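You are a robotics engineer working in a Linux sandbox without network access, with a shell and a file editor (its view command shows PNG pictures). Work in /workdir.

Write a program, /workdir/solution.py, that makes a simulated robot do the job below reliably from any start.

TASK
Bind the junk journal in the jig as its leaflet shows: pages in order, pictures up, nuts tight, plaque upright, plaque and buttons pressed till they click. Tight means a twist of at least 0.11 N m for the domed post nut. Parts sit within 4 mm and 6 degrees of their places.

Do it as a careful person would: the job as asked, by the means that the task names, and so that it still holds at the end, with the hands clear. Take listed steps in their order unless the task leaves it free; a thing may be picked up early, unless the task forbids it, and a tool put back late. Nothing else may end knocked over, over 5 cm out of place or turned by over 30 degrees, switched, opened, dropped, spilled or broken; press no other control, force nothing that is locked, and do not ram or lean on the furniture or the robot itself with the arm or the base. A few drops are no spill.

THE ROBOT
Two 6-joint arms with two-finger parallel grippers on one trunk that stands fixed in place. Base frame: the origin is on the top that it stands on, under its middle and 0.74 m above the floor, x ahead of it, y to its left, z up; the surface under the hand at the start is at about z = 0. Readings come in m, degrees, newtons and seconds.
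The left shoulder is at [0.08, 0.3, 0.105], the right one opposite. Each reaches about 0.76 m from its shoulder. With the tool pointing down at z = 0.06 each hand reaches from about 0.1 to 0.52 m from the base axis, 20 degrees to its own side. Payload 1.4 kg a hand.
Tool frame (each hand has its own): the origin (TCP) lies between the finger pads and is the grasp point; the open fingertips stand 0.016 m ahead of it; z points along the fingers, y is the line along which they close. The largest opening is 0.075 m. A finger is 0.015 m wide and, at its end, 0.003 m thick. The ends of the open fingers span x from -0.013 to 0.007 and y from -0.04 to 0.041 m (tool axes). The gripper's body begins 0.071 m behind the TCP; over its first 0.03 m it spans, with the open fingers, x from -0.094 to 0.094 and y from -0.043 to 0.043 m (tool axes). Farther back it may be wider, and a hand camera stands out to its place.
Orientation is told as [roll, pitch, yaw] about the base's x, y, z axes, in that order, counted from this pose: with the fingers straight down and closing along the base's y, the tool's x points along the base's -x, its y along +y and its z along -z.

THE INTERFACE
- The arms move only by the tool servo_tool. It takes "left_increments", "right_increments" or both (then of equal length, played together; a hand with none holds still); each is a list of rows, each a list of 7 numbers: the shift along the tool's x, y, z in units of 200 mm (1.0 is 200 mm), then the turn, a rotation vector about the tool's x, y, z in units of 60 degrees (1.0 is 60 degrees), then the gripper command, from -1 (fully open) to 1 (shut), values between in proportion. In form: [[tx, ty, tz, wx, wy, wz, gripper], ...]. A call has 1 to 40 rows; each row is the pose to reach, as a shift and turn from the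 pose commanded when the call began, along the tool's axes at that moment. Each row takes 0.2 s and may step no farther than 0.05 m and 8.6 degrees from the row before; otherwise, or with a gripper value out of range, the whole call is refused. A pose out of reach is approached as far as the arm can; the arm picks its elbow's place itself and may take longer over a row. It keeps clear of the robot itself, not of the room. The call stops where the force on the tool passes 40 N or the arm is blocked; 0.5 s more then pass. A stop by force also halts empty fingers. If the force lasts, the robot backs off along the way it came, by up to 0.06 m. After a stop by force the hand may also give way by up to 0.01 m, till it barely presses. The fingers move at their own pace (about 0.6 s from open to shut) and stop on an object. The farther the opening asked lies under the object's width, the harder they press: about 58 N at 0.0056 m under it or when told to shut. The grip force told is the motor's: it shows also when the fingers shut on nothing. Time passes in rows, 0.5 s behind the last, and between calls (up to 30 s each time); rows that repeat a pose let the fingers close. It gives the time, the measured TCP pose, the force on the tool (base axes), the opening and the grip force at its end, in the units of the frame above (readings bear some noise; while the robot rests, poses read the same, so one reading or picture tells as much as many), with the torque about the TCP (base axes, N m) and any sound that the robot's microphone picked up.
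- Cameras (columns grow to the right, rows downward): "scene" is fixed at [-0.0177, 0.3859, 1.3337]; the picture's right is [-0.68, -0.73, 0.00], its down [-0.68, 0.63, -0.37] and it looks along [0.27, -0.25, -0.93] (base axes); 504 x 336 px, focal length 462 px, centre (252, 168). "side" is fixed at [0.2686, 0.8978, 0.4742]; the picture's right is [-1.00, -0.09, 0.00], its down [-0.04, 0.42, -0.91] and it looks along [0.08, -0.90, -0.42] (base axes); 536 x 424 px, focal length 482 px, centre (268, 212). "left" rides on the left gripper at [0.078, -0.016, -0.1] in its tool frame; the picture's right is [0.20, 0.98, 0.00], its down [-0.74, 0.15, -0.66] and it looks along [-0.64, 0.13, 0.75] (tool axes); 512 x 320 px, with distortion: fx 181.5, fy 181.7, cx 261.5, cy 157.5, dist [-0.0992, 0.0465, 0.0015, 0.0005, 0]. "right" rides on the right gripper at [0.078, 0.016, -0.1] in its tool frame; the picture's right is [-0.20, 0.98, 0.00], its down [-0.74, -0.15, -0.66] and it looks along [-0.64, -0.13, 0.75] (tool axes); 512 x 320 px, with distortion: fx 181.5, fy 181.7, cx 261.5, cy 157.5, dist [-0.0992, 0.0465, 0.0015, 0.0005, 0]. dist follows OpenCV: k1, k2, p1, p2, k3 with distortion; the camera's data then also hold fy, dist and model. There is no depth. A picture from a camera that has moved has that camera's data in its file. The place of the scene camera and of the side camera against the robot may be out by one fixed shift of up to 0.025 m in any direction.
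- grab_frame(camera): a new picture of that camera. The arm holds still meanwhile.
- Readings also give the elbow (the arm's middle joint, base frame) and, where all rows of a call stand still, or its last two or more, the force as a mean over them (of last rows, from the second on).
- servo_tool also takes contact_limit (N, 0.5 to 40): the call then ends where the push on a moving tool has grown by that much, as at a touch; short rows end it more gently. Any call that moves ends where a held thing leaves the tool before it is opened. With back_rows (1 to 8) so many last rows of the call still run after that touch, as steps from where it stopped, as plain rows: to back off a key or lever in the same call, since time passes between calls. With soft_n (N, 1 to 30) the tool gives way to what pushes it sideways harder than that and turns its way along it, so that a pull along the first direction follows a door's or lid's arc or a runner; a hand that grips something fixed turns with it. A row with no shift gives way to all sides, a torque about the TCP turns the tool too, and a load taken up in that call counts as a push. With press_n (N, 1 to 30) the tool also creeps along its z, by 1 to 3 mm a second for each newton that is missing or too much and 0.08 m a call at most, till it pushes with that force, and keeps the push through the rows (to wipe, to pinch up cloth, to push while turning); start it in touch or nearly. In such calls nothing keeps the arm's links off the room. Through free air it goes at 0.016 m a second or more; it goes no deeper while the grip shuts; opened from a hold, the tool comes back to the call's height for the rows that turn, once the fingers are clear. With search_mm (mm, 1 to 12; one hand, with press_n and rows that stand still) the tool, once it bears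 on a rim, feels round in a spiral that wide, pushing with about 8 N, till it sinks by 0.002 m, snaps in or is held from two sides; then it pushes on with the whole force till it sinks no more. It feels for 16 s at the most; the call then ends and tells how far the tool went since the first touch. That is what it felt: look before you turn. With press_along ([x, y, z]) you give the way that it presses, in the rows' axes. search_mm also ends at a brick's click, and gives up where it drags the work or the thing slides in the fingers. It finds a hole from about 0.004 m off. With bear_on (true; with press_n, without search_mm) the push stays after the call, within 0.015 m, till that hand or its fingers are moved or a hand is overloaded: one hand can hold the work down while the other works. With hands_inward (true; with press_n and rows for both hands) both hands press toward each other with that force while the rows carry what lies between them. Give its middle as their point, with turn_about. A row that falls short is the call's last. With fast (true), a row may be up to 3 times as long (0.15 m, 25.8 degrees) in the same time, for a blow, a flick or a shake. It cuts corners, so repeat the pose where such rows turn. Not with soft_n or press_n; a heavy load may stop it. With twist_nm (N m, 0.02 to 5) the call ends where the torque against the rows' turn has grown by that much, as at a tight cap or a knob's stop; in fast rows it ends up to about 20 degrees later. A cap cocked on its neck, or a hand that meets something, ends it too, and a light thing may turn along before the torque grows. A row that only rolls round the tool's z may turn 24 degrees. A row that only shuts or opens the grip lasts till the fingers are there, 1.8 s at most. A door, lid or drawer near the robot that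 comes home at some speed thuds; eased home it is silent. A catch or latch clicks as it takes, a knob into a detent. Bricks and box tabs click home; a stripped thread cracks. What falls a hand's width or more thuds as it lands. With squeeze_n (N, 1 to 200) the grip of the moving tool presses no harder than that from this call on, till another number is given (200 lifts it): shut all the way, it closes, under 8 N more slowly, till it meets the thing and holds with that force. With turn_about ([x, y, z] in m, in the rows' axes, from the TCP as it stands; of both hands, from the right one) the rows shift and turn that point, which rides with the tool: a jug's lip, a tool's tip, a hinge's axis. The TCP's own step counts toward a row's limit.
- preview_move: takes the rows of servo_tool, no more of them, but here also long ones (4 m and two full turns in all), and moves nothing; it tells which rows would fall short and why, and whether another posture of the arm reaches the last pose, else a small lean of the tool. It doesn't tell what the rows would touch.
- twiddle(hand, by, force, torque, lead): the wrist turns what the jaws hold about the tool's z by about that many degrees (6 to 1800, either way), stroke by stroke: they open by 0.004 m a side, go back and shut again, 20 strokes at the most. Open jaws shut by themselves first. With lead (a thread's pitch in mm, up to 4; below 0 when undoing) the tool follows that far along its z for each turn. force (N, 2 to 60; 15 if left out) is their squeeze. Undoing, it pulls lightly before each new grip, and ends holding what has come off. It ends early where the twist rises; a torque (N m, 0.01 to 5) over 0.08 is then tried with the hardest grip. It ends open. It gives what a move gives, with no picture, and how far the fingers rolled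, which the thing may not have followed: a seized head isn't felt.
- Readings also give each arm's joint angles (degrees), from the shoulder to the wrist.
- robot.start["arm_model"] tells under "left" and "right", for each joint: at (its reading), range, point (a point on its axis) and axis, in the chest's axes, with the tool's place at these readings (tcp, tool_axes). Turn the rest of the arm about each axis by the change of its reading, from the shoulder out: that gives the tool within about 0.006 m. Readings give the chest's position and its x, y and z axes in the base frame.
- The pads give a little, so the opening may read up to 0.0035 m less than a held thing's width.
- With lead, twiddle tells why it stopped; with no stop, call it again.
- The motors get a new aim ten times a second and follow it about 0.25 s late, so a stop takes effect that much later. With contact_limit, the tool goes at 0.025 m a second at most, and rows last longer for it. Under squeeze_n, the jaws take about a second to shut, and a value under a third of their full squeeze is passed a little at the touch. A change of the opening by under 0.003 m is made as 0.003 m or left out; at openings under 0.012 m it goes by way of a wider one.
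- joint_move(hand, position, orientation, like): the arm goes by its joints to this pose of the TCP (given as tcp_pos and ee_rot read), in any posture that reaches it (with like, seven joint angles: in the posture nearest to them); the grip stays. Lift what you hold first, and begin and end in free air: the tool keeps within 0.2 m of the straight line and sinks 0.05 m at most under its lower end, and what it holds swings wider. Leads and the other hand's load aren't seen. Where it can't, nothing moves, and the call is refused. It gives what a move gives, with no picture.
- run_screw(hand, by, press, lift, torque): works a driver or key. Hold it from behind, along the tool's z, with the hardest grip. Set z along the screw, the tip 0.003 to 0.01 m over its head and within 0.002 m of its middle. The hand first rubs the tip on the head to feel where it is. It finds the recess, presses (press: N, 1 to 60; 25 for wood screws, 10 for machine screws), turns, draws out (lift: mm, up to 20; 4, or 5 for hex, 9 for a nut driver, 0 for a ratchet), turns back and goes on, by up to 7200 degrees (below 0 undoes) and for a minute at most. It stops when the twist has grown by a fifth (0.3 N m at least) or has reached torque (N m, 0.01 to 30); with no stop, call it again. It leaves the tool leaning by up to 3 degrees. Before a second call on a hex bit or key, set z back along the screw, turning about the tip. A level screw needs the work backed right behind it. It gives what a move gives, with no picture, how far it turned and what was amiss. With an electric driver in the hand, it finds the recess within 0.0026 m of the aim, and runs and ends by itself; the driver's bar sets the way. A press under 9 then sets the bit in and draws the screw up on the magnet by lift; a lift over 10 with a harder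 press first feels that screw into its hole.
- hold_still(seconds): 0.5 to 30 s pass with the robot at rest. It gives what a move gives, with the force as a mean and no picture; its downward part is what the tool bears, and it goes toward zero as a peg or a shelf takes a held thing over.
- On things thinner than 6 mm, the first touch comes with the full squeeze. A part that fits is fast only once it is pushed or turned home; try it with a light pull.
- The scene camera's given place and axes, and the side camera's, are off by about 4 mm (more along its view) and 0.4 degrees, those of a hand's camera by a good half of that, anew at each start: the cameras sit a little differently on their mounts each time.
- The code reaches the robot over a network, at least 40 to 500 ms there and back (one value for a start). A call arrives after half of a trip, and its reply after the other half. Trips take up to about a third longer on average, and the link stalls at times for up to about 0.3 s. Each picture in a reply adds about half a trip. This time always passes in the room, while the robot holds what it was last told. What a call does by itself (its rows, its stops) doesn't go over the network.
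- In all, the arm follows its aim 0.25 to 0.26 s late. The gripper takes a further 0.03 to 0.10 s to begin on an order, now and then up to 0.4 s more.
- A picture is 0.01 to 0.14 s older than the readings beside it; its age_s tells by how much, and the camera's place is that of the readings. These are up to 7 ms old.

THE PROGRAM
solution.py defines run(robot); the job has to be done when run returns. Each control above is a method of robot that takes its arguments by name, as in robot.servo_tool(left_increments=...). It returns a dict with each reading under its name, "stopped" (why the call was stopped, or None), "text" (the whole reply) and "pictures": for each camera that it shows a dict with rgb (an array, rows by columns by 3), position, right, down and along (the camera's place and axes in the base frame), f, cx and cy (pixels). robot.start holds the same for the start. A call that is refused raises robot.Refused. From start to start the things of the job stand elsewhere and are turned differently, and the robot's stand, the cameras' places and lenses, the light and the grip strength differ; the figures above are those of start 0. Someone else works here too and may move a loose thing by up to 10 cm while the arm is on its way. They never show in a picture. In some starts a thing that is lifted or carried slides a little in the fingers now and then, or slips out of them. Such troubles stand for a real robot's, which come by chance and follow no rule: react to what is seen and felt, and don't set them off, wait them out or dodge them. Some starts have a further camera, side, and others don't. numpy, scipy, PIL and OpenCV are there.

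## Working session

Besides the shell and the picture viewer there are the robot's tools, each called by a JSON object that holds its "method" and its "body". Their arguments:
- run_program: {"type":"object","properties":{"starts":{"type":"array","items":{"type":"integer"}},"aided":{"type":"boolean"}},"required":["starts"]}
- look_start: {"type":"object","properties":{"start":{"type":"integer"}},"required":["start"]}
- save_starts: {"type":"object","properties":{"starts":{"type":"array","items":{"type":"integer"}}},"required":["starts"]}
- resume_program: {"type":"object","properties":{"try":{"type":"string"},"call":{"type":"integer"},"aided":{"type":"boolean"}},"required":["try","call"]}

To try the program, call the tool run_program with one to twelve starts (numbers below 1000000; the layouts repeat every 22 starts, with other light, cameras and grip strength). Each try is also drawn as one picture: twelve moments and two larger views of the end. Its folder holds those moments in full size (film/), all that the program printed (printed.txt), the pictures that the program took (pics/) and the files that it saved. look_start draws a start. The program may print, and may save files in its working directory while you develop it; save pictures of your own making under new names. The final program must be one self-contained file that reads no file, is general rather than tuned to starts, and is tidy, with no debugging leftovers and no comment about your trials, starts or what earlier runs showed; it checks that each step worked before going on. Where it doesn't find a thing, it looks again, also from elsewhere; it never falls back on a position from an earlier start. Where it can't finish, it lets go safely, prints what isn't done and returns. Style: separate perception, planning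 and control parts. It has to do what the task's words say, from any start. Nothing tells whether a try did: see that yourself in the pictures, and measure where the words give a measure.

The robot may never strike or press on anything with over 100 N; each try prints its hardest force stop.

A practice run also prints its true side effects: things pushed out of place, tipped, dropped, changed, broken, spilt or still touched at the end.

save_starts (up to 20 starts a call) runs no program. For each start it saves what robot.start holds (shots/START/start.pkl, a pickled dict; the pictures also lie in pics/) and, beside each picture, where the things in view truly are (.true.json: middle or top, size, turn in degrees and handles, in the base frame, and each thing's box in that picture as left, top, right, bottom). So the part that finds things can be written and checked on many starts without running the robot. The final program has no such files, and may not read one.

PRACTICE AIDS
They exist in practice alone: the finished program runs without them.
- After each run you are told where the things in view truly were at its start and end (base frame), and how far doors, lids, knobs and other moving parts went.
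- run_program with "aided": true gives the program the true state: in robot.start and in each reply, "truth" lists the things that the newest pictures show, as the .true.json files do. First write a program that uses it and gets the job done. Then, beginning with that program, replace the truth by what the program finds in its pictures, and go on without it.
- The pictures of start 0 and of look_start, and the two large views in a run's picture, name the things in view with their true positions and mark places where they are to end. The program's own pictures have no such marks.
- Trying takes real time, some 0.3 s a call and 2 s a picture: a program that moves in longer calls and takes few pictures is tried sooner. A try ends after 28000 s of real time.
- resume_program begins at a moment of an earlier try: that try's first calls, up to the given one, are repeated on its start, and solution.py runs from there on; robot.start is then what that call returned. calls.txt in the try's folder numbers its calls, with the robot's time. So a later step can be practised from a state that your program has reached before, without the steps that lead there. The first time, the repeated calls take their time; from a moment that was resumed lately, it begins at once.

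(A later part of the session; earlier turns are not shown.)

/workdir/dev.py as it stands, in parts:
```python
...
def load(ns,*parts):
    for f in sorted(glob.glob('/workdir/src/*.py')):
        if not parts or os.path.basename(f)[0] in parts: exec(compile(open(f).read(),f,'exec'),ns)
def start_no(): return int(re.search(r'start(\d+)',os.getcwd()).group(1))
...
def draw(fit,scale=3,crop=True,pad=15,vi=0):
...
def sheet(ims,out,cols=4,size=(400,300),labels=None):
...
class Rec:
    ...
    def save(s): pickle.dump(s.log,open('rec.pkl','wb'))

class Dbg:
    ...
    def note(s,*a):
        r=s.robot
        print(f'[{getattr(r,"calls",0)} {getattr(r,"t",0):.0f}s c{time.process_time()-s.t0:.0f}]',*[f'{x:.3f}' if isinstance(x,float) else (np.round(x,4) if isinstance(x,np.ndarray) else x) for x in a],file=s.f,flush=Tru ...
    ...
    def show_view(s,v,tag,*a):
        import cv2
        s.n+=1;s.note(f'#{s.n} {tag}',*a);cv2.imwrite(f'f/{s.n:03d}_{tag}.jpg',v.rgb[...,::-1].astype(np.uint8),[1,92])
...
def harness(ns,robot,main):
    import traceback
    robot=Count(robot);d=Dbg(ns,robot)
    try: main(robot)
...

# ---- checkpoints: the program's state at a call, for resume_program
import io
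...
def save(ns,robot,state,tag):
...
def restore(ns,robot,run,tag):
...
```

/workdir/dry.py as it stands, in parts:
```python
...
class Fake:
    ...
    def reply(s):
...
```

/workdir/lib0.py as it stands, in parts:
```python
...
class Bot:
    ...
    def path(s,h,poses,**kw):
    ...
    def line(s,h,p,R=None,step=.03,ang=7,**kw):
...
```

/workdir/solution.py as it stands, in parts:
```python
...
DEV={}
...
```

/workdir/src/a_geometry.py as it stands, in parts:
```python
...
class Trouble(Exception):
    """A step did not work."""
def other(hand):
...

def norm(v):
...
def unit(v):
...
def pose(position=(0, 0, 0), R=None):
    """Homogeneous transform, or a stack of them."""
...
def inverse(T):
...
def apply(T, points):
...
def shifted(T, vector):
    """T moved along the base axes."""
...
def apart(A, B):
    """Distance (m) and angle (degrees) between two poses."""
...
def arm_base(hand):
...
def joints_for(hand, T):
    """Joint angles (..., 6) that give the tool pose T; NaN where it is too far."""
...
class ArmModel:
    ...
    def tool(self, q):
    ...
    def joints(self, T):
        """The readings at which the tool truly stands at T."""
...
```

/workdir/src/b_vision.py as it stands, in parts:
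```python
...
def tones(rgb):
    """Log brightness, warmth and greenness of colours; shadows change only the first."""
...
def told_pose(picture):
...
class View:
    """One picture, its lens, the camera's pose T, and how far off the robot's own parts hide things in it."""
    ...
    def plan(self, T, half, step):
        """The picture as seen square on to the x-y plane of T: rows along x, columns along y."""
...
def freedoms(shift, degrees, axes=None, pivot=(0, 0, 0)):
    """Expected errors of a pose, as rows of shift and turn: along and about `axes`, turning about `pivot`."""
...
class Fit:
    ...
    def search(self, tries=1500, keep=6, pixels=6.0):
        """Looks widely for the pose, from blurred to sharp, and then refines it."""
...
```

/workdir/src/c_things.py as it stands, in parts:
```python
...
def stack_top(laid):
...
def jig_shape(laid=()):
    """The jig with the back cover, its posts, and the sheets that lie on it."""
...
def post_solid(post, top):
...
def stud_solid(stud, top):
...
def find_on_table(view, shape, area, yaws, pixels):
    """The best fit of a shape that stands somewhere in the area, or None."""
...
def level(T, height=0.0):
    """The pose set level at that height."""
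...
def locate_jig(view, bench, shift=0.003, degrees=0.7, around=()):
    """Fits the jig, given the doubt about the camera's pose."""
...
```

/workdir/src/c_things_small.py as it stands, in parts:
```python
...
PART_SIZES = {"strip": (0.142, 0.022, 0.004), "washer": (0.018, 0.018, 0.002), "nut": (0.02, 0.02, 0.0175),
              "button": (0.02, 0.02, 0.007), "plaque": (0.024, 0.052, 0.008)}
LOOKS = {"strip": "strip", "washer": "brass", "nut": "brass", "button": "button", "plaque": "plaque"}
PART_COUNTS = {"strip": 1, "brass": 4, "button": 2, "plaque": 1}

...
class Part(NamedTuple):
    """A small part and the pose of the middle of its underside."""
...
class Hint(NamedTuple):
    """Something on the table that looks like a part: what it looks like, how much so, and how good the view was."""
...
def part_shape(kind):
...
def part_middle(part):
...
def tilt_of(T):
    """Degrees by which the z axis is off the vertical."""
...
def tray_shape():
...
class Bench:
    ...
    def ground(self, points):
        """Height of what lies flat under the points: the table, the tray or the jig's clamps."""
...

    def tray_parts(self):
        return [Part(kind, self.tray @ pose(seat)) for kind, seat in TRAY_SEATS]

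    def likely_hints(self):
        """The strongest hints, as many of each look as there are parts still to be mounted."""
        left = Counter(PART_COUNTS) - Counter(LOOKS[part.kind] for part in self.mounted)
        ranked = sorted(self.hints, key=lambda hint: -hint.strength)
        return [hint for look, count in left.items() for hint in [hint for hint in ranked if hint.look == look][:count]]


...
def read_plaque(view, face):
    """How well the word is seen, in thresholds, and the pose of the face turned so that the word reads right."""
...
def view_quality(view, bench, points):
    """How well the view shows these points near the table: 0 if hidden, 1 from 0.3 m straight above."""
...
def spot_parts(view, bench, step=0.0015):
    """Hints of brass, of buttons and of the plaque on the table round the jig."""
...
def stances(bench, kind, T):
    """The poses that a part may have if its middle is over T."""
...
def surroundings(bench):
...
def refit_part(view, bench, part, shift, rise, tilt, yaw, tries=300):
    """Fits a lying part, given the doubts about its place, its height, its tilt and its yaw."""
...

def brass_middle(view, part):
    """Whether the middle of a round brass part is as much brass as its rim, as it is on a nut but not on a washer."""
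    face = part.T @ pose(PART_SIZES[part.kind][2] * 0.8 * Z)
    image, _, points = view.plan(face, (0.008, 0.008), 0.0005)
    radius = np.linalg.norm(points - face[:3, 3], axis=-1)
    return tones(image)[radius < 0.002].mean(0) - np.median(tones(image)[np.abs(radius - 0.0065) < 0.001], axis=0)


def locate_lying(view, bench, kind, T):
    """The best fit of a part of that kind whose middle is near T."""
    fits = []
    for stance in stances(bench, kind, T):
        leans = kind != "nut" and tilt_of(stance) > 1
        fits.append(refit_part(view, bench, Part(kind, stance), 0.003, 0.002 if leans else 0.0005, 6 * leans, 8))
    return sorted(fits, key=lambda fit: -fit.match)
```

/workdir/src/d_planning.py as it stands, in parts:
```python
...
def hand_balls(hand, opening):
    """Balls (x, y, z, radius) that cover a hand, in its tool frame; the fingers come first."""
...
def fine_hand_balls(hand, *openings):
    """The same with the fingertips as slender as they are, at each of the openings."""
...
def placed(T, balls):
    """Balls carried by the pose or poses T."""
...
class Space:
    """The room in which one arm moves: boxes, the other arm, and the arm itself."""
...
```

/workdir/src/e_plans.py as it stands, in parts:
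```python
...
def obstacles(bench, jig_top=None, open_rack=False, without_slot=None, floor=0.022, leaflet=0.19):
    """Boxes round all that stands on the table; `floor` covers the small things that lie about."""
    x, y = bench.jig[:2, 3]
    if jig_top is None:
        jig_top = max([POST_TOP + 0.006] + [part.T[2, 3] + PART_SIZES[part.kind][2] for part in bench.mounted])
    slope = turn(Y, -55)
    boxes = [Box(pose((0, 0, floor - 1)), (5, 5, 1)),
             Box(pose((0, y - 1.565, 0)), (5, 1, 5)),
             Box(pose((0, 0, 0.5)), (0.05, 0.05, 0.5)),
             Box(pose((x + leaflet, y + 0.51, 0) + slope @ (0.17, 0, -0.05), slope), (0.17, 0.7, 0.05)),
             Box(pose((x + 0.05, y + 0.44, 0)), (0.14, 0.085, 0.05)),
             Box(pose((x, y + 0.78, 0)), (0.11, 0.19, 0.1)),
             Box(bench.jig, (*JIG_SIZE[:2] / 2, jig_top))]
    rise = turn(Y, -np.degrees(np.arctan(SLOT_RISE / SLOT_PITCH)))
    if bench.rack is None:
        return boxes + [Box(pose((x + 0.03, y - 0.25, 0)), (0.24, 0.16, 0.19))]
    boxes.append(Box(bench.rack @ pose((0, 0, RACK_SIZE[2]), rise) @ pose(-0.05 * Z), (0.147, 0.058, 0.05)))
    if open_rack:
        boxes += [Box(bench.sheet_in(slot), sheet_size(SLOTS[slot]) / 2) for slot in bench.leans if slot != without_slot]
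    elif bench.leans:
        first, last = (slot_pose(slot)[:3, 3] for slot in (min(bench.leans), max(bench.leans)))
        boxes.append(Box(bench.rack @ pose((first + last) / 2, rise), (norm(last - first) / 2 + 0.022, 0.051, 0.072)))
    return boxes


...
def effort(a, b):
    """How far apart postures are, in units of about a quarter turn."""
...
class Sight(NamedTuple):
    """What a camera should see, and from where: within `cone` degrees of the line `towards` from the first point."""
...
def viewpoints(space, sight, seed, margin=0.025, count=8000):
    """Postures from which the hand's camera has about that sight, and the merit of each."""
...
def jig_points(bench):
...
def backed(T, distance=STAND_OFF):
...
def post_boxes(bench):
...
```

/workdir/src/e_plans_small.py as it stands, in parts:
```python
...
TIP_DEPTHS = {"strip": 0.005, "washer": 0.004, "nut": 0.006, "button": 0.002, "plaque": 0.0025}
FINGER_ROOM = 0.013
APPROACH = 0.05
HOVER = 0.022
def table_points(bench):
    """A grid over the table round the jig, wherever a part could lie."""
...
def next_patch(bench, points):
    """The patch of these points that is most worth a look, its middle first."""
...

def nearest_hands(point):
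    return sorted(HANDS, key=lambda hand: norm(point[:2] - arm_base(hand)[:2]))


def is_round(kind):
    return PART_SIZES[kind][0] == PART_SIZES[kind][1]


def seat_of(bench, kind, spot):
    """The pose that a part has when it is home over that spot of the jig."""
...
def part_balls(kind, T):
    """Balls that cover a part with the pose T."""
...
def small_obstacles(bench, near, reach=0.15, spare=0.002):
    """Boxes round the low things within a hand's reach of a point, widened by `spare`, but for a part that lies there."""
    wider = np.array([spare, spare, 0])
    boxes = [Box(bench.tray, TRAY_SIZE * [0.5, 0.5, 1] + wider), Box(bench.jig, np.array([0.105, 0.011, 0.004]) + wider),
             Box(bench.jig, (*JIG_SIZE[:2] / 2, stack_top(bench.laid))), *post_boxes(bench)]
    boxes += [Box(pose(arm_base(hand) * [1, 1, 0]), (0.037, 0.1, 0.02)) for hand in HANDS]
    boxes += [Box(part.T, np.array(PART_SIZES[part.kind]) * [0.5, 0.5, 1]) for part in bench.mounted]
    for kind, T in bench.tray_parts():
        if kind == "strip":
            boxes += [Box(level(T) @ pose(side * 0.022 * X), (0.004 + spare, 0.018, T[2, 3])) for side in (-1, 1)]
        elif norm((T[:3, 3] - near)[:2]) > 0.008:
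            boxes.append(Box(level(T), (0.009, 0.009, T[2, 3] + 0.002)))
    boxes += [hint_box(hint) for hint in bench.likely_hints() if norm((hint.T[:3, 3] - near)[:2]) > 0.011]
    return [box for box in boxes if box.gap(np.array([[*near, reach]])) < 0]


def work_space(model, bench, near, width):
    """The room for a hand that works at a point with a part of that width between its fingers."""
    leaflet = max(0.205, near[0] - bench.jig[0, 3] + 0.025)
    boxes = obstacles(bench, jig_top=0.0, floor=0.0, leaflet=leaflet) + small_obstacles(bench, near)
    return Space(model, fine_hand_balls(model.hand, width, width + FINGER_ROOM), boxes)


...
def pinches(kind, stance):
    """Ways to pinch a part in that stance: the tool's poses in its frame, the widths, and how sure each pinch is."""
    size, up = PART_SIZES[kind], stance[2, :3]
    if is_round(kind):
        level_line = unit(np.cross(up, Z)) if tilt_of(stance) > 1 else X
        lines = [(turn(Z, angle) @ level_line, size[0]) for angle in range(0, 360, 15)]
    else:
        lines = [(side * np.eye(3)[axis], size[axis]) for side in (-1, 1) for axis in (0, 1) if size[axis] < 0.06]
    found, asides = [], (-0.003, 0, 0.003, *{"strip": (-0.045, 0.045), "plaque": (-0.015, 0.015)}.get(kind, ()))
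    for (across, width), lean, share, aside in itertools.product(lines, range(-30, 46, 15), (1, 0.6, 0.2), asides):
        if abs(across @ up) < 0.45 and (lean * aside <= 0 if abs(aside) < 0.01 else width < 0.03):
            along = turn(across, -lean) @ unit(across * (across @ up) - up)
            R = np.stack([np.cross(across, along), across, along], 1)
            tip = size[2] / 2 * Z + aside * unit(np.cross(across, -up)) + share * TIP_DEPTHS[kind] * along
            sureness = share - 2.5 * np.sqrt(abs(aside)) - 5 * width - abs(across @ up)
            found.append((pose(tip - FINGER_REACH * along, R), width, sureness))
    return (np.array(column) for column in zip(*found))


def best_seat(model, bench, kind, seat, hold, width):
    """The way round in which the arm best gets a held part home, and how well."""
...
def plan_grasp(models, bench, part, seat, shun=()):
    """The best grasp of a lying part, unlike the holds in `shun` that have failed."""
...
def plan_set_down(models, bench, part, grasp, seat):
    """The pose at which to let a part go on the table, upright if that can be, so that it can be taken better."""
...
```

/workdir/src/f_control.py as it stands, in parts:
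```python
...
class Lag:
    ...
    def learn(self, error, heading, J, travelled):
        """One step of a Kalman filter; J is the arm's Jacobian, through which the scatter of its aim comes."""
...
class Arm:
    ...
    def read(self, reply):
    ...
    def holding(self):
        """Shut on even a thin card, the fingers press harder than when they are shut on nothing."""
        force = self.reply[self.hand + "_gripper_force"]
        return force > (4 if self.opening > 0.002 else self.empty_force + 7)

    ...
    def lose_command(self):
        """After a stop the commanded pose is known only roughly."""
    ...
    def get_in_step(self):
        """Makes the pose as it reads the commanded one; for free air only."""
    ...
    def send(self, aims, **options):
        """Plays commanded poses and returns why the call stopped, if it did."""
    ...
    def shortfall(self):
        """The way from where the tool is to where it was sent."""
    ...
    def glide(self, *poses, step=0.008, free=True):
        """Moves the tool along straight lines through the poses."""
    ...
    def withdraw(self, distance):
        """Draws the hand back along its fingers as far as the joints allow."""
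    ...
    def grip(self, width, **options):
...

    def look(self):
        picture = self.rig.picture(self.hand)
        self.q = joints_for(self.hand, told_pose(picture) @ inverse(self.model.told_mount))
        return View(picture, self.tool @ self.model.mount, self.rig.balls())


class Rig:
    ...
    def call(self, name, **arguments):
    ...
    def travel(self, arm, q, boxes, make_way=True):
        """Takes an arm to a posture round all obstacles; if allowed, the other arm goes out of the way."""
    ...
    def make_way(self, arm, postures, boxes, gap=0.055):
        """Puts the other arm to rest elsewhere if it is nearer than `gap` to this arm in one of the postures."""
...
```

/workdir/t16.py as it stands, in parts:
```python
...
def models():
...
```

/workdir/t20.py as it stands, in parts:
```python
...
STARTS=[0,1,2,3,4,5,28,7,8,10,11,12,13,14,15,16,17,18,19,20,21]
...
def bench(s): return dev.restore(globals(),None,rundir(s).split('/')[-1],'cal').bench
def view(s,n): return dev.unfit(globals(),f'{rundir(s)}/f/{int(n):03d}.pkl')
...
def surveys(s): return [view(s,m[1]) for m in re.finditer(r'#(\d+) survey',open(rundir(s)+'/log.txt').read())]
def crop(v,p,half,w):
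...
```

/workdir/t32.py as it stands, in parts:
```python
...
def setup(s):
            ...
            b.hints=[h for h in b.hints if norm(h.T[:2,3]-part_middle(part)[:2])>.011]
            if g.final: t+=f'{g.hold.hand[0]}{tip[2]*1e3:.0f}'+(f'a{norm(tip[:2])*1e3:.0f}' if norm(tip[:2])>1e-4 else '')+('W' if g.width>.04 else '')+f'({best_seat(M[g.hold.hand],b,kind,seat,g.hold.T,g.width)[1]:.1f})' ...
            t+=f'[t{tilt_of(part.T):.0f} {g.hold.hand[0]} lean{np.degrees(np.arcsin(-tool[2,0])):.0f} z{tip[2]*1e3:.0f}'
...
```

View /workdir/v/a.png

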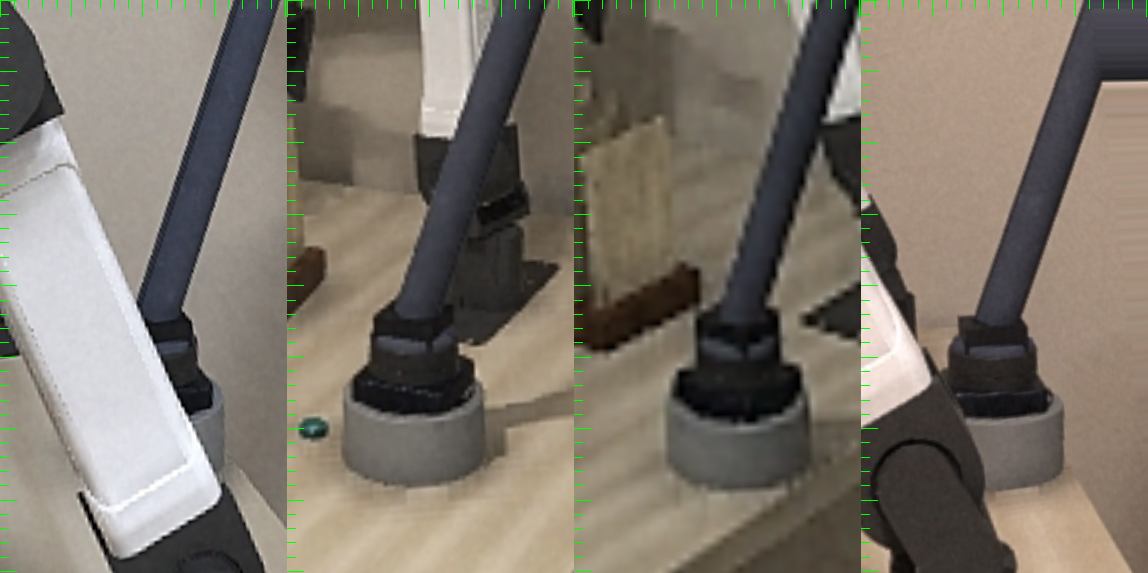

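```bash
cd /workdir; python - <<'E'
p='src/e_plans.py';s=open(p).read()
s=s.replace("             Box(pose((0, 0, 0.5)), (0.05, 0.05, 0.5)),\n","             Box(pose(), (0.05, 0.05, 0.065)),\n             Box(pose((-0.1, 0, 0.5)), (0.133, 0.035, 0.5)),\n")
open(p,'w').write(s)
p='src/e_plans_small.py';s=open(p).read()
s=s.replace("Box(bench.jig, (*JIG_SIZE[:2] / 2, stack_top(bench.laid))), *post_boxes(bench)]","Box(bench.jig, (*COVER_SIZE[:2] / 2, stack_top(bench.laid))), *post_boxes(bench)]")
s=s.replace("obstacles(bench, jig_top=0.0, floor=0.0, leaflet=leaflet)","obstacles(bench, jig_top=LINING, floor=0.0, leaflet=leaflet)")
s=s.replace("itertools.product(lines, range(-30, 46, 15), (1, 0.6, 0.2), asides)","itertools.product(lines, LEANS, (1, 0.6, 0.2, -0.4), asides)")
s=s.replace("FINGER_ROOM = 0.013\n","LEANS = (-28, -15, -7, 0, 8, 17, 30, 45)\nFINGER_ROOM = 0.012\n")
s=s.replace("        if abs(across @ up) < 0.45 and (","        if abs(across @ up) < 0.45 and (share > 0 or size[2] > 0.005) and (")
open(p,'w').write(s)
p='src/c_things_small.py';s=open(p).read()
s=s.replace("ranked = sorted(self.hints, key=lambda hint: -hint.strength)","ranked = sorted((hint for hint in self.hints if hint.strength > 1.3), key=lambda hint: -hint.strength)")
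open(p,'w').write(s)
p='t32.py';s=open(p).read()
s=s.replace("+('W' if g.width>.04 else '')","+('W' if g.width>.04 else '')+(f'L{np.degrees(np.arcsin(-tool[2,0])):.0f}' if abs(tool[2,0])>.05 else '')")
open(p,'w').write(s)
E
python t32.py 0 1 2 3 4 5 28 7 8 10 > /tmp/a.txt 2>&1 & python t32.py 11 12 13 14 15 16 17 18 19 20 21 > /tmp/b.txt 2>&1; wait; cat /tmp/a.txt /tmp/b.txt
```

```text
0 s:l-3(0.8) w:l-3(0.7) w:l-3(0.6) n:l3(0.8) n:l3(0.5) p:l2a0L8(0.8) b:l2(0.6) b:l2(0.7) 9s
1 s:l-3(0.8) w:l-3(0.7) w:l-3(0.7) n:l3(0.9) n:l3(0.8) p:l2a0L8(0.9) b:r2a0L8(0.9) b:l2(0.8) 11s
2 s:l-3(0.5) w:l-3(0.7) w:l-3(0.4) n:l3(0.6) n:[t90 l lean-0 z9>t90 z10 [-0.03  0.32]][t90 l lean45 z5>t20 z2 [-0.02  0.31]]l3(0.3) p:[t16 l lean-0 z2>t0 z0 [-0.13 -0.11]]l2a0L8(0.6) b:l2a0L-7(0.6) b:l2a0L-7(0.6) 19s
3 s:l-3(0.9) w:l-3(0.7) w:l-3(0.7) n:l3(0.9) n:l3(0.9) p:l2(0.8) b:l2a0L-7(0.8) b:l2(1.0) 9s
4 s:l-3(0.9) w:l-3(0.7) w:l-3(0.7) n:l3(0.9) n:l3(0.8) p:l2a0L8(0.9) b:[t43 l lean8 z2>t10 z2 [0.05 0.31]]l2(0.8) b:l2(0.9) 13s
5 s:l-3(0.8) w:l-3(0.7) w:l-3(0.7) n:l3(0.9) n:l3(0.6) p:l2a0WL8(0.4) b:l2(0.7) b:l2(0.8) 9s
28 s:r-1a1L17(0.9) w:r-3(0.7) w:r-3(0.7) n:r3(0.9) n:r3(0.7) p:r2a15L8(0.7) b:r2(0.9) b:r2(0.9) 9s
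7 s:r-3(0.9) w:r-3(0.7) w:r-3(0.7) n:r3(0.9) n:r3(0.9) p:r2(0.9) b:r2(1.0) b:r2(1.0) 9s
8 s:l-3(0.9) w:l-3(0.7) w:l-3(0.7) n:l3(0.9) n:l3(0.8) p:l2a3(0.7) b:l2a3L-7(0.7) b:l2(0.9) 9s
10 s:l-3(0.7) w:l-3(0.7) w:l-3(0.6) n:l3(0.7) n:l3(0.5) p:l2a0L8(0.9) b:l2a0L-7(0.7) b:l2(0.6) 10s
11 s:l-3(0.8) w:l-3(0.7) w:l-3(0.7) n:l3(0.7) n:l3(0.6) p:[t16 l lean-7 z2>t0 z0 [-0.13 -0.11]]l2a0L8(0.9) b:l2(0.7) b:l2(0.7) 14s
12 s:l-3(0.7) w:l-3(0.7) w:l-3(0.6) n:l3(0.7) n:l3(0.5) p:l2a0L8(0.8) b:l2a0L8(1.0) b:l2(0.6) 10s
13 s:l-3(0.9) w:l-3(0.7) w:l-3(0.6) n:l3(0.9) n:l3(0.7) p:[t0 r lean8 z2>t0 z0 [-0.14 -0.08]]l2a0L8(0.9) b:l2(0.8) b:l2(0.8) 18s
14 s:r-1a0L8(0.9) w:r-3(0.6) w:r-3(0.4) n:r3(0.6) n:r3(0.3) p:r2a0L8(0.7) b:r2a0L-7(0.7) b:r2(0.7) 9s
15 s:r-1a0L8(1.0) w:r-3(0.7) w:r-3(0.6) n:r3(0.7) n:r3(0.5) p:r5W(0.4) b:r2(0.7) b:r4a0L30(1.0) 9s
16 s:l-3(0.7) w:l-3(0.7) w:l-3(0.6) n:l3(0.8) n:l3(0.6) p:[t13 l lean17 z3>t0 z1 [-0.19 -0.  ]]l2a0L8(0.8) b:l2(0.6) b:l2(0.7) 16s
17 s:l-3(0.9) w:l-3(0.7) w:l-3(0.7) n:[t90 l lean-14 z8>t90 z10 [-0.2  -0.11]][t90 l lean45 z5>t15 z2 [-0.22 -0.12]]l3(0.9) n:l3(0.7) p:l3a15L8(0.9) b:l2(0.8) b:l2(0.9) 18s
18 s:l-3(0.9) w:l-3(0.7) w:l-3(0.7) n:l3(0.9) n:l3(0.8) p:l2W(0.4) b:l2(0.9) b:l2(1.0) 10s
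19 s:l-3(0.7) w:l-3(0.7) w:l-3(0.5) n:l3(0.8) n:l3(0.6) p:r2a0L8(0.2) b:r2a0L8(0.7) b:l2(0.7) 10s
20 s:l-3(0.9) w:l-3(0.7) w:l-3(0.6) n:l3(0.9) n:l3(0.7) p:[t0 l lean8 z2>t0 z0 [-0.07 -0.15]]l2(0.7) b:l2(0.8) b:[t17 l lean8 z2>t0 z0 [-0.05 -0.17]]l2(0.8) 22s
21 s:l-3(0.9) w:l-3(0.7) w:l-3(0.7) n:l3(0.9) n:l3(0.7) p:[t14 r lean-15 z2>t0 z0 [-0.13 -0.09]]l2(0.6) b:r2a3L17(0.3) b:l2(0.9) 15s
```

```bash
cd /workdir
python - <<'E'
p='src/c_things_small.py';s=open(p).read()
s=s[:s.index('def brass_middle')]
s+='''def find_tray(view, bench):
    x, y = bench.jig[:2, 3]
    return find_on_table(view, tray_shape(), ((x - 0.15, x + 0.15), (y + 0.13, y + 0.28)), range(-42, 55, 6), 8)


def has_hole(view, washer):
    """Whether the middle of a round brass part is darker and less yellow than its rim, as it is on a washer."""
    face = washer @ pose(PART_SIZES["washer"][2] * Z)
    image, _, points = view.plan(face, (0.008, 0.008), 0.0005)
    radius = np.linalg.norm(points - face[:3, 3], axis=-1)
    light, _, green = tones(image)[radius < 0.002].mean(0) - np.median(tones(image)[np.abs(radius - 0.0065) < 0.001], axis=0)
    return light < 0 and green < -0.065


def locate_lying(view, bench, kind, T):
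    """The best fit of a part of that kind whose middle is near T; upright is likelier than on its side."""
    fits = []
    for stance in stances(bench, kind, T):
        leans = kind != "nut" and tilt_of(stance) > 1
        fits.append(refit_part(view, bench, Part(kind, stance), 0.003, 0.002 if leans else 0.0005, 6 * leans, 8))
    return max(fits, key=lambda fit: fit.match - 0.02 * (tilt_of(fit.T) > 60))


def identify(view, bench, kind, T):
    """The part of that kind which the view shows near T, or None."""
    fit = locate_lying(view, bench, kind, T)
    show(fit, "lying_" + kind, round(tilt_of(fit.T)), fit.T[:3, 3] * 1e3)  #DBG
    part = Part(kind, fit.T)
    if fit.match < PART_MATCH:
        return None
    if LOOKS[kind] == "brass":
        washer = fit if kind == "washer" else locate_lying(view, bench, "washer", T)
        return part if (washer.match > PART_MATCH and has_hole(view, washer.T)) == (kind == "washer") else None
    if kind == "plaque":
        face = pose(PART_SIZES[kind][2] * Z)
        strength, top = read_plaque(view, part.T @ face)
        return Part(kind, top @ inverse(face)) if strength > 1.2 else None
    return part


def locate_in_hand(view, bench, part, tool, slip=0.0015):
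    """Fits a held part, which may lie otherwise between the pads than thought, or have slid."""
    middle = PART_SIZES[part.kind][2] / 2 * Z
    loose = freedoms((slip + 0.0005, 0.0015, slip / 2), (0.5, 1200 * slip, 0 if part.kind in ("nut", "washer", "button") else 0.7),
                     part.T[:3, :3].T @ tool[:3, :3], middle)
    return Fit([view], part_shape(part.kind), part.T, loose, surroundings(bench)).search(600, pixels=2.5)
'''
s=s.replace('PART_COUNTS =','PART_MATCH = 0.17\nPART_COUNTS =')
open(p,'w').write(s)
E
cat > t35.py <<'E'
from t32 import *
show=lambda *a:None
import t20,t32
for g in (t20.__dict__,): g['show']=lambda *a:None
from collections import Counter as C
R=C();bad=[];ims=[];lab=[]
for s in STARTS:
    pl,b=setup(s)
    V=sorted(surveys(s),key=lambda v:-view_quality(v,b,apply(b.tray,[[a,c,0] for a in(-.12,0,.12) for c in(-.075,.075)])).sum())
    t0=time.time();f=find_tray(V[0],b);print(s,f'{f.match:.2f}',np.round(apart(f.T,b.tray),3),f'{time.time()-t0:.0f}s',end='; ')
    for _,n,c,v,T in [d for d in data if d[0]==s and d[2]!='x']:
        ang=np.degrees(np.arccos(unit(v.eye-T[:3,3])[2]))
        if ang>30: continue
        look={'b':'button','p':'plaque'}.get(c.lower(),'brass')
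        H=[h for h in spot_parts(v,b) if h.look==look and norm((h.T-T)[:2,3])<.02]
        if not H: R[c,'nohint']+=1;bad.append((s,n,c,'nohint'));ims.append(crop(v,T[:3,3],.03,160));lab.append(f'{s}:{n} nohint');continue
        h=max(H,key=lambda h:h.strength)
        for kind in(('nut','washer') if look=='brass' else (look,)):
            p=identify(v,b,kind,h.T);want=kind!='nut' and c=='w' or kind=='nut' and c!='w' or look!='brass'
            ok=(p is not None)==want and (p is None or kind!='nut' or (tilt_of(p.T)>60)==(c=='s'));R[c,kind,ok]+=1
            if not ok: f=locate_lying(v,b,kind,h.T);ims.append(dev.draw(f,6,True,12));lab.append(f'{s}:{n} {c} {kind} {f.match:.2f} t{tilt_of(f.T):.0f} a{ang:.0f}')
print();print(sorted(R.items(),key=str));dev.sheet(ims,'v/a.png',6,(230,210),lab)
E
python t35.py
```

```text
0 0.49 [0.001 0.005] 1s; 1 0.48 [0.003 0.219] 1s; 2 0.48 [0.001 0.331] 1s; 3 0.50 [0.001 0.069] 1s; 4 0.55 [0.004 0.245] 1s; 5 0.51 [0.001 0.007] 1s; 28 0.50 [0.003 0.103] 1s; 7 0.49 [0.001 0.009] 1s; 8 0.49 [0.001 0.053] 1s; 10 0.48 [0.    0.038] 1s; 11 0.47 [0.001 0.498] 1s; 12 0.45 [0.003 0.427] 1s; 13 0.51 [0.001 0.053] 1s; 14 0.43 [0.003 0.028] 1s; 15 0.51 [0.001 0.006] 1s; 16 0.41 [0.    0.183] 1s; 17 0.48 [0.002 0.606] 1s; 18 0.51 [0.001 0.044] 1s; 19 0.47 [0.001 0.015] 1s; 20 0.49 [0.    0.018] 1s; 21 0.42 [0.001 0.024] 1s; 
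[(('B', 'button', True), 43), (('B', 'nohint'), 1), (('N', 'nut', False), 1), (('N', 'nut', True), 35), (('N', 'washer', True), 36), (('P', 'plaque', True), 14), (('b', 'button', True), 4), (('n', 'nut', True), 3), (('n', 'washer', True), 3), (('p', 'plaque', True), 6), (('s', 'nut', False), 1), (('s', 'nut', True), 1), (('s', 'washer', True), 2), (('w', 'nut', True), 38), (('w', 'washer', True), 38)]
```

View /workdir/v/a.png

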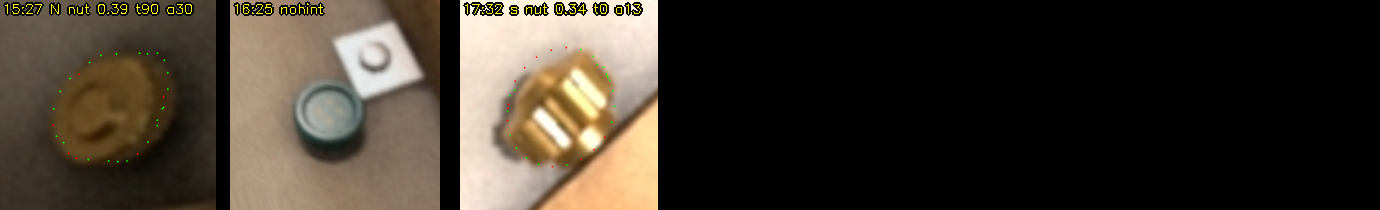

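```bash
cd /workdir; cat > t36.py <<'E'
from t32 import *
R=[]
def stripes(v,c):
    z=unit(v.eye-c);x=unit(np.cross(Y,z));T=pose(c,np.stack([x,np.cross(z,x),z],1))
    im,_,pts=v.plan(T,(.01,.01),.0005);L=tones(im)[...,0];gx,gy=np.gradient(L);w=np.linalg.norm(pts-c,axis=-1)<.007
    g=(gx+1j*gy)[w];m=(g*g/(np.abs(g)+.02)).sum()/(np.abs(g)**2/(np.abs(g)+.02)).sum()
    return abs(m),np.degrees(np.angle(m))/2+90
for s in STARTS:
    pl,b=setup(s)
    for _,n,c,v,T in [d for d in data if d[0]==s and d[2] in 'Nns']:
        ang=np.degrees(np.arccos(unit(v.eye-T[:3,3])[2]))
        H=[h for h in spot_parts(v,b) if h.look=='brass' and norm((h.T-T)[:2,3])<.02]
        if not H: continue
        h=max(H,key=lambda h:h.strength);F=[refit_part(v,b,Part('nut',S),.003,.0005,0,8) for S in stances(b,'nut',h.T)]
        k=1+np.argmax([f.match for f in F[1:]]);co,a=stripes(v,part_middle(Part('nut',F[0].T)))
        R.append((c=='s',ang,F[0].match,F[k].match,co))
        if c=='s': print(s,n,np.round(R[-1],2),round(a),round(np.degrees(np.arctan2(F[k].T[1,2],F[k].T[0,2]))),[round(f.match,2) for f in F[1:]])
R=np.array(R);U=R[R[:,0]==0]
for lo,hi in((0,15),(15,25),(25,35),(35,90)):
    A=U[(U[:,1]>=lo)&(U[:,1]<hi)];print(lo,len(A),'side-up',np.percentile(A[:,3]-A[:,2],[0,50,90,100]).round(2),'coh',np.percentile(A[:,4],[0,50,90,100]).round(2))
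E
python t36.py
```

```text
2 33 [ 1.   10.99  0.29  0.46  0.6 ] 86 89 [0.3, 0.15, 0.27, 0.46, 0.27, 0.17, 0.34, 0.27, 0.22, 0.26, 0.26, 0.24]
2 34 [ 1.   37.65  0.28  0.42  0.34] 88 87 [0.23, 0.27, 0.3, 0.42, 0.27, 0.29, 0.27, 0.3, 0.33, 0.23, 0.29, 0.36]
17 32 [ 1.   12.91  0.34  0.35  0.53] 0 178 [0.26, 0.23, 0.31, 0.24, 0.24, 0.24, 0.35, 0.31, 0.19, 0.23, 0.28, 0.28]
0 34 side-up [-0.27 -0.14 -0.04  0.01] coh [0.03 0.14 0.27 0.36]
15 4 side-up [-0.21 -0.13 -0.1  -0.1 ] coh [0.17 0.29 0.3  0.31]
25 10 side-up [-0.12 -0.07  0.01  0.02] coh [0.07 0.15 0.36 0.4 ]
35 27 side-up [-0.13 -0.03  0.03  0.14] coh [0.04 0.25 0.38 0.49]
```

```bash
cd /workdir; python - <<'E'
p='src/c_things_small.py';s=open(p).read()
s=s.replace('''def locate_lying(view, bench, kind, T):''','''def knurl_evidence(view, nut):
    """Above 0 where the stripes that a nut shows when it lies on its side run along the axis of this pose."""
    middle = part_middle(Part("nut", nut))
    facing = unit(view.eye - middle)
    across = unit(np.cross(nut[:3, 2], facing))
    image, _, points = view.plan(pose(middle, np.stack([across, np.cross(facing, across), facing], 1)), (0.008, 0.008), 0.0005)
    a, b = (slope[np.linalg.norm(points - middle, axis=-1) < 0.007] for slope in np.gradient(tones(image)[..., 0]))
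    weight = 1 / (np.hypot(a, b) + 0.02)
    return float(weight @ (a * a - b * b) / (weight @ (a * a + b * b) + 1e-9)) - 0.33


def locate_lying(view, bench, kind, T):''')
s=s.replace('''near T; upright is likelier than on its side."""''','''near T."""''').replace("fit.match - 0.02 * (tilt_of(fit.T) > 60))","fit.match + (0.25 * knurl_evidence(view, fit.T) if tilt_of(fit.T) > 70 else 0))")
s=s.replace('''    def tray_parts(self):''','''    def forget(self, look, point, radius=0.013):
        self.hints = [hint for hint in self.hints if hint.look != look or norm((hint.T[:3, 3] - point)[:2]) > radius]

    def expect(self, part):
        """Notes that a part is known to lie there."""
        self.forget(LOOKS[part.kind], part_middle(part))
        self.hints.append(Hint(LOOKS[part.kind], 5.0, level(pose(part_middle(part), part.T[:3, :3]), part.T[2, 3] + 0.008), 9.0))

    def take_in(self, view):
        """Takes over the hints of a view, wherever it shows the table about as well as the earlier views did."""
        round_about = 0.011 * np.array([X, Y, -X, -Y]) + 0.003 * Z
        self.hints = [hint for hint in self.hints if view_quality(view, self, hint.T[:3, 3] + round_about).min() < 0.7 * hint.quality]
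        self.hints += [new for new in spot_parts(view, self)
                       if all(old.look != new.look or norm((old.T - new.T)[:2, 3]) > 0.013 for old in self.hints)]

    def tray_parts(self):''')
s+='''

def locate_pin(view, bench, spot, around):
    """Fits the post or stud at that spot of the jig."""
    top = max([stack_top(bench.laid)] + [part.T[2, 3] + PART_SIZES[part.kind][2] for part in bench.mounted
                                         if part.kind in ("strip", "washer") and spot[1] > 0])
    solid = post_solid(spot, min(top, POST_TOP - 0.005)) if spot[1] > 0 else stud_solid(spot, top)
    cover = [solid for solid in jig_shape(bench.laid) if not isinstance(solid, Round)]
    things = [(bench.jig, cover), *((part.T, part_shape(part.kind)) for part in bench.mounted), *around]
    return Fit([view], [solid], bench.jig, freedoms((0.001, 0.001, 0), 0), things).search(200, pixels=1.5)
'''
open(p,'w').write(s)
p='src/e_plans_small.py';s=open(p).read()
a=s.index('def nearest_hands');b=s.index('def is_round')
s=s[:a]+'''def best_lookout(models, bench, postures, sight, seed):
    """The hand and the posture that suit a sight best; `postures` are those that the arms are in."""
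    choices = []
    for hand, model in models.items():
        q, merit = viewpoints(Space(model, hand_balls(hand, 0), obstacles(bench)), sight, seed)
        merit -= 0.2 * effort(q, postures[hand]) + norm(sight.points[0, :2] - arm_base(hand)[:2])
        choices += [(merit[k], hand, q[k]) for k in np.argsort(-merit)[:1]]
    if not choices:
        raise Trouble("no hand finds a place to look from")
    return max(choices, key=lambda choice: choice[0])[1:]


'''+s[b:]
open(p,'w').write(s)
p='src/f_control.py';s=open(p).read()
s=s.replace('''    def look(self):
        picture = self.rig.picture(self.hand)
        self.q = joints_for(self.hand, told_pose(picture) @ inverse(self.model.told_mount))
        return View(picture, self.tool @ self.model.mount, self.rig.balls())
''','''    def heard(self, sound):
        return any(line.startswith("heard") and sound in line for line in self.reply["text"].splitlines())

    def press(self, force, **options):
        """Pushes straight down with that force, from where the tool is."""
        self.send([self.command] * 3, press_n=force, press_along=(-self.tool[2, :3]).tolist(), **options)
        self.lose_command()

    def look(self, fine=False):
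        """A picture from the hand; `fine` counts only the slender ends of the fingers as hiding things."""
        picture = self.rig.picture(self.hand)
        self.q = joints_for(self.hand, told_pose(picture) @ inverse(self.model.told_mount))
        balls = self.rig.balls()
        if fine:
            balls = np.vstack([self.rig.arms[other(self.hand)].balls(), placed(self.tool, fine_hand_balls(self.hand, self.opening))])
        return View(picture, self.tool @ self.model.mount, balls)
''')
open(p,'w').write(s)
E
cat > src/i_parts.py <<'E'
# =============================================================================
# The job: strip, washers, nuts, plaque and buttons
# =============================================================================


class Lookout:
    """Finds the small parts, also when they have been moved or dropped."""

    def __init__(self, place):
        self.place, self.bench, self.looks = place, place.bench, 0

    def look(self, sight):
        self.looks += 1
        postures = {hand: arm.q for hand, arm in self.place.arms.items()}
        hand, q = best_lookout(self.place.rig.models, self.bench, postures, sight, self.looks)
        arm = self.place.arms[hand]
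        if arm.width > 0:
            arm.grip(0.0)
        self.place.travel(arm, q)
        return arm.look()

    def find_tray(self):
        points = apply(self.bench.jig, [0.2 * Y, *itertools.product((-0.18, 0, 0.18), (0.1, 0.31), (0,))])
        for _ in range(4):
            view = self.look(Sight(points, Z, 20, (0.27, 0.35)))
            fit = find_tray(view, self.bench)
            show(fit, "tray")  #DBG
            if fit is not None and fit.match > GOOD_MATCH:
                self.bench.tray = level(fit.T)
                self.bench.take_in(view)
                for part in self.bench.tray_parts():
                    self.bench.expect(part)
                return
        raise Trouble("the tray was not found")

    def search(self):
        """Looks over all the table round the jig."""
        unseen = table_points(self.bench)
        enough = 0.015 * len(unseen)
        for _ in range(9):
            if len(unseen) < enough:
                break
            patch = next_patch(self.bench, unseen)
            view = self.look(Sight(patch, Z, 20, (0.25, 0.32)))
            self.bench.take_in(view)
            show_view(view, "survey", len(unseen))  #DBG
            seen = np.all([view_quality(view, self.bench, unseen + 0.007 * d) > 0.4 for d in (X, Y, -X, -Y)], 0)
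            unseen = unseen[~seen & (np.linalg.norm(unseen - patch[0], axis=1) > 0.02)]
        note("hints", [(h.look, round(float(h.strength), 1), (h.T - self.bench.jig)[:2, 3].round(3).tolist()) for h in self.bench.hints])  #DBG

    def inspect(self, kind, hint):
        """Looks closely at a hint, from a little away from the jig, and returns the part if it is one of that kind."""
        point = hint.T[:3, 3]
        away = unit((point - self.bench.jig[:3, 3]) * [1, 1, 0] + 1e-6)
        view = self.look(Sight(point + 0.025 * np.array([0 * X, X, Y, -X, -Y]), Z + 0.1 * away, 12, (0.15, 0.22)))
        if kind != "strip":
            self.bench.forget(hint.look, point)
        self.bench.take_in(view)
        near = [new for new in self.bench.hints if new.look == hint.look and norm((new.T - hint.T)[:2, 3]) < 0.013]
        return identify(view, self.bench, kind, max(near, key=lambda new: new.strength, default=hint).T)

    def find(self, kind):
        for least in (1.4, 1.2, 1.0, 1.0):
            tried = []
            while len(tried) < 5:
                hints = [hint for hint in self.bench.hints if hint.look == LOOKS[kind] and hint.strength > least
                         and all(norm((hint.T - old.T)[:2, 3]) > 0.013 for old in tried)]
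                if not hints:
                    break
                tried.append(max(hints, key=lambda hint: hint.strength))
                part = self.inspect(kind, tried[-1])
                if part is not None:
                    return part
            self.search()
        raise Trouble(f"no {kind} was found")


class Piece:
    """Brings one small part home on the journal."""

    def __init__(self, place, lookout, kind, spot):
        self.place, self.lookout, self.bench, self.models = place, lookout, place.bench, place.rig.models
        self.kind, self.spot, self.seat = kind, spot, seat_of(place.bench, kind, spot)
        self.arm = self.hold = self.width = None

    def mount(self):
        for _ in range(4):
            part = self.lookout.find(self.kind)
            grasp = plan_grasp(self.models, self.bench, part, self.seat)
            self.pick(part, grasp)
            if grasp.final:
                DEV["checkpoint"](self)  #DBG
                self.fit_on()
                self.bench.mounted.append(Part(self.kind, self.seat))
                return
            self.set_down(plan_set_down(self.models, self.bench, part, grasp, self.seat))

    def taken(self, hold):
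        self.hold, self.arm.load = hold, part_balls(self.kind, inverse(hold))

    def let_go(self, room=FINGER_ROOM):
        self.arm.grip(self.width + room)
        self.hold, self.arm.load = None, NO_BALLS

    def pick(self, part, grasp):
        self.arm, self.width, hold = self.place.arms[grasp.hold.hand], grasp.width, grasp.hold.T
        arm, bench = self.arm, self.bench
        note("grasp", self.kind, arm.hand, grasp.final, "tip", apply(hold, FINGER_REACH * Z) * 1e3, "tool z", (part.T @ hold)[:3, 2].round(2))  #DBG
        arm.grip(grasp.width + FINGER_ROOM)
        self.place.make_way(arm, [backed(part.T @ hold, APPROACH), part.T @ hold])
        self.place.travel(arm, arm.model.joints(backed(part.T @ hold, APPROACH)))
        view = arm.look(fine=True)
        if view_quality(view, bench, part_middle(part) + 0.007 * np.array([X, Y, -X, -Y])).min() > 0:
            fit = refit_part(view, bench, part, 0.0025, 0.0003, 0, 2)
            show(fit, "ready_" + self.kind)  #DBG
            if fit.match < PART_MATCH:
                raise Trouble(f"the {self.kind} isn't where it was")
            part = Part(self.kind, fit.T)
        arm.glide(backed(part.T @ hold, 0.02))
        arm.glide(part.T @ hold, step=0.004, free=False)
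        part = Part(self.kind, shifted(part.T, self.touch_down(part.T @ hold) * Z))
        show_view(arm.look(), "at_" + self.kind, (arm.tool - part.T @ hold)[:3, 3] * 1e3)  #DBG
        held = inverse(arm.tool) @ part.T
        arm.grip(0.0)
        note("gripped", arm.opening, arm.reply[arm.hand + "_gripper_force"])  #DBG
        if not arm.holding or abs(arm.opening + 0.001 - grasp.width) > 0.004:
            raise Trouble(f"the fingers missed the {self.kind}")
        held[1, 3] = inverse(hold)[1, 3]
        self.taken(inverse(held))
        bench.forget(LOOKS[self.kind], part_middle(part))
        arm.glide(backed(arm.tool, 0.012), step=0.004, free=False)
        arm.withdraw(APPROACH - 0.012)

    def touch_down(self, tool):
        """Feels with the fingertips for the ground just under them, and returns how much higher it is than thought."""
        arm = self.arm
        tips = placed(tool, fine_hand_balls(arm.hand, arm.width))
        gap = (tips[:, 2] - tips[:, 3] - self.bench.ground(tips[:, :3])).min()
        if gap > 0.004:
            return 0.0
        for beyond in (0.0035, 0.006):
            arm.glide(shifted(tool, -(gap + beyond) * Z), step=0.003, free=False)
            if arm.shortfall[2] < -0.002:
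                break
        rise = float(np.clip((arm.tool - tool)[2, 3] + gap, -0.004, 0.003))
        note("touch", "gap", gap * 1e3, "rise", rise * 1e3, "short", arm.shortfall * 1e3)  #DBG
        arm.glide(shifted(tool, rise * Z), step=0.003, free=False)
        return rise

    def set_down(self, T):
        arm, tool = self.arm, T @ self.hold
        self.place.make_way(arm, [backed(tool, APPROACH), tool])
        self.place.travel(arm, arm.model.joints(backed(tool, APPROACH)))
        arm.glide(backed(tool, 0.015))
        arm.glide(shifted(tool, -0.002 * Z), step=0.004, free=False)
        show_view(arm.look(), "down_" + self.kind, arm.shortfall * 1e3)  #DBG
        self.let_go()
        self.bench.expect(Part(self.kind, T))
        arm.withdraw(APPROACH)

    def sight_seat(self):
        """Looks past the held part at the jig: corrects the hold, and returns where the part must go."""
        arm, bench = self.arm, self.bench
        view, shape = arm.look(fine=True), part_shape(self.kind)
        carried = inverse(view.T) @ arm.tool
        fit = locate_jig(view, bench, around=[(arm.tool @ inverse(self.hold), shape)])
        show(fit, "jig")  #DBG
        if fit.match > GOOD_MATCH - 0.08:
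            self.place.learn(arm, view, fit)
        tool = view.T @ carried
        held = locate_in_hand(view, bench, Part(self.kind, tool @ inverse(self.hold)), tool)
        show(held, "held_" + self.kind, "tilt", tilt_of(held.T))  #DBG
        pins = [locate_pin(view, bench, spot, [(held.T, shape)]) for spot in (POSTS if self.kind == "strip" else [self.spot])]
        for pin in pins:  #DBG
            show(pin, "pin")  #DBG
        self.taken(inverse(held.T) @ arm.tool)
        return held.T

    def fit_on(self):
        arm = self.arm
        seat = best_seat(arm.model, self.bench, self.kind, self.seat, self.hold, self.width)[0]
        rim = POST_TOP if self.spot[1] > 0 else self.seat[2, 3] + 0.004

        def at(height):
            return shifted(seat, (height - seat[2, 3]) * Z) @ self.hold

        self.place.make_way(arm, [at(rim + HOVER), at(seat[2, 3])])
        self.place.travel(arm, arm.model.joints(at(rim + HOVER)))
        self.sight_seat()
        DEV["fit_on"](self, at, rim, seat)  #DBG
E
python t35.py | tail -1
```

```text
[(('B', 'button', True), 43), (('B', 'nohint'), 1), (('N', 'nut', True), 36), (('N', 'washer', True), 36), (('P', 'plaque', True), 14), (('b', 'button', True), 4), (('n', 'nut', True), 3), (('n', 'washer', True), 3), (('p', 'plaque', True), 6), (('s', 'nut', True), 2), (('s', 'washer', True), 2), (('w', 'nut', True), 38), (('w', 'washer', True), 38)]
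```

```bash
cd /workdir; cat > solution.py <<'E'
import os;os.environ['OPENBLAS_NUM_THREADS']='1'
import sys;sys.path.insert(0,'/workdir')
import dev,pickle,traceback
DEV={}
dev.load(globals());cv2.setNumThreads(1)
def under(p): return ((p.arm.tool@inverse(p.hold)-p.seat)[:3,3]*1e3).round(1)
def fit_on(p,at,rim,seat):
    arm=p.arm;z=seat[2,3]
    arm.glide(at(rim+.008),step=.005);arm.glide(at(rim+.002),step=.002);note('above',under(p));p.sight_seat();note('above seen',under(p))
    if p.kind in('strip','washer'):
        arm.glide(at(z+.004),step=.002,free=False);note('down',under(p));show_view(arm.look(),'down')
        if under(p)[2]>rim*1e3-z*1e3-1.5:
            arm.press(6,search_mm=4);note('searched',under(p));show_view(arm.look(),'searched')
    elif p.kind=='nut':
        arm.glide(at(rim-.005),step=.002,free=False);note('down',under(p));show_view(arm.look(),'down')
        arm.press(5,search_mm=3);note('searched',under(p));show_view(arm.look(),'searched')
        for n in range(3):
            r=p.place.rig.call('twiddle',hand=arm.hand,by=720,force=20,torque=.16,lead=.8);arm.lose_command();arm.width=arm.opening
            note('twiddled',under(p),arm.q.round());show_view(arm.look(),'twiddled')
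            if r['stopped'] or 'twist' in r['text']: break
    else:
        arm.glide(at(z-.001),step=.002,free=False);note('down',under(p));show_view(arm.look(),'down')
        arm.press(25);note('pressed',under(p),arm.heard('click'));show_view(arm.look(),'pressed')
        if not arm.heard('click'): arm.press(28,search_mm=3);note('searched',under(p),arm.heard('click'));show_view(arm.look(),'searched')
    p.let_go(.008);arm.withdraw(.04);arm.get_in_step();show_view(arm.look(),'left')
DEV['fit_on']=fit_on
def main(robot):
    place=dev.restore(globals(),robot,f'014_start{dev.start_no()}','s11');b=place.bench;b.tray=None;b.mounted=[];b.hints=[]
    DEV['checkpoint']=lambda p:dev.save(globals(),robot,p,f'held{len(b.mounted)}')
    note(b.laid)
    lookout=Lookout(place);lookout.find_tray()
    for kind,spot in PART_ORDER:
        if kind=='nut' and len(b.mounted)==3: lookout.search()
        dev.save(globals(),robot,lookout,f'p{len(b.mounted)}')
        Piece(place,lookout,kind,spot).mount()
    show_view(lookout.look(Sight(jig_points(b),Z+Y,20,(.14,.2))),'end')
def run(robot): dev.harness(globals(),robot,main)
E
grep -h "heard" runs/01[3-7]_*/replies.txt | head -3 | cut -c1-400
```

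```text
(no output)
```

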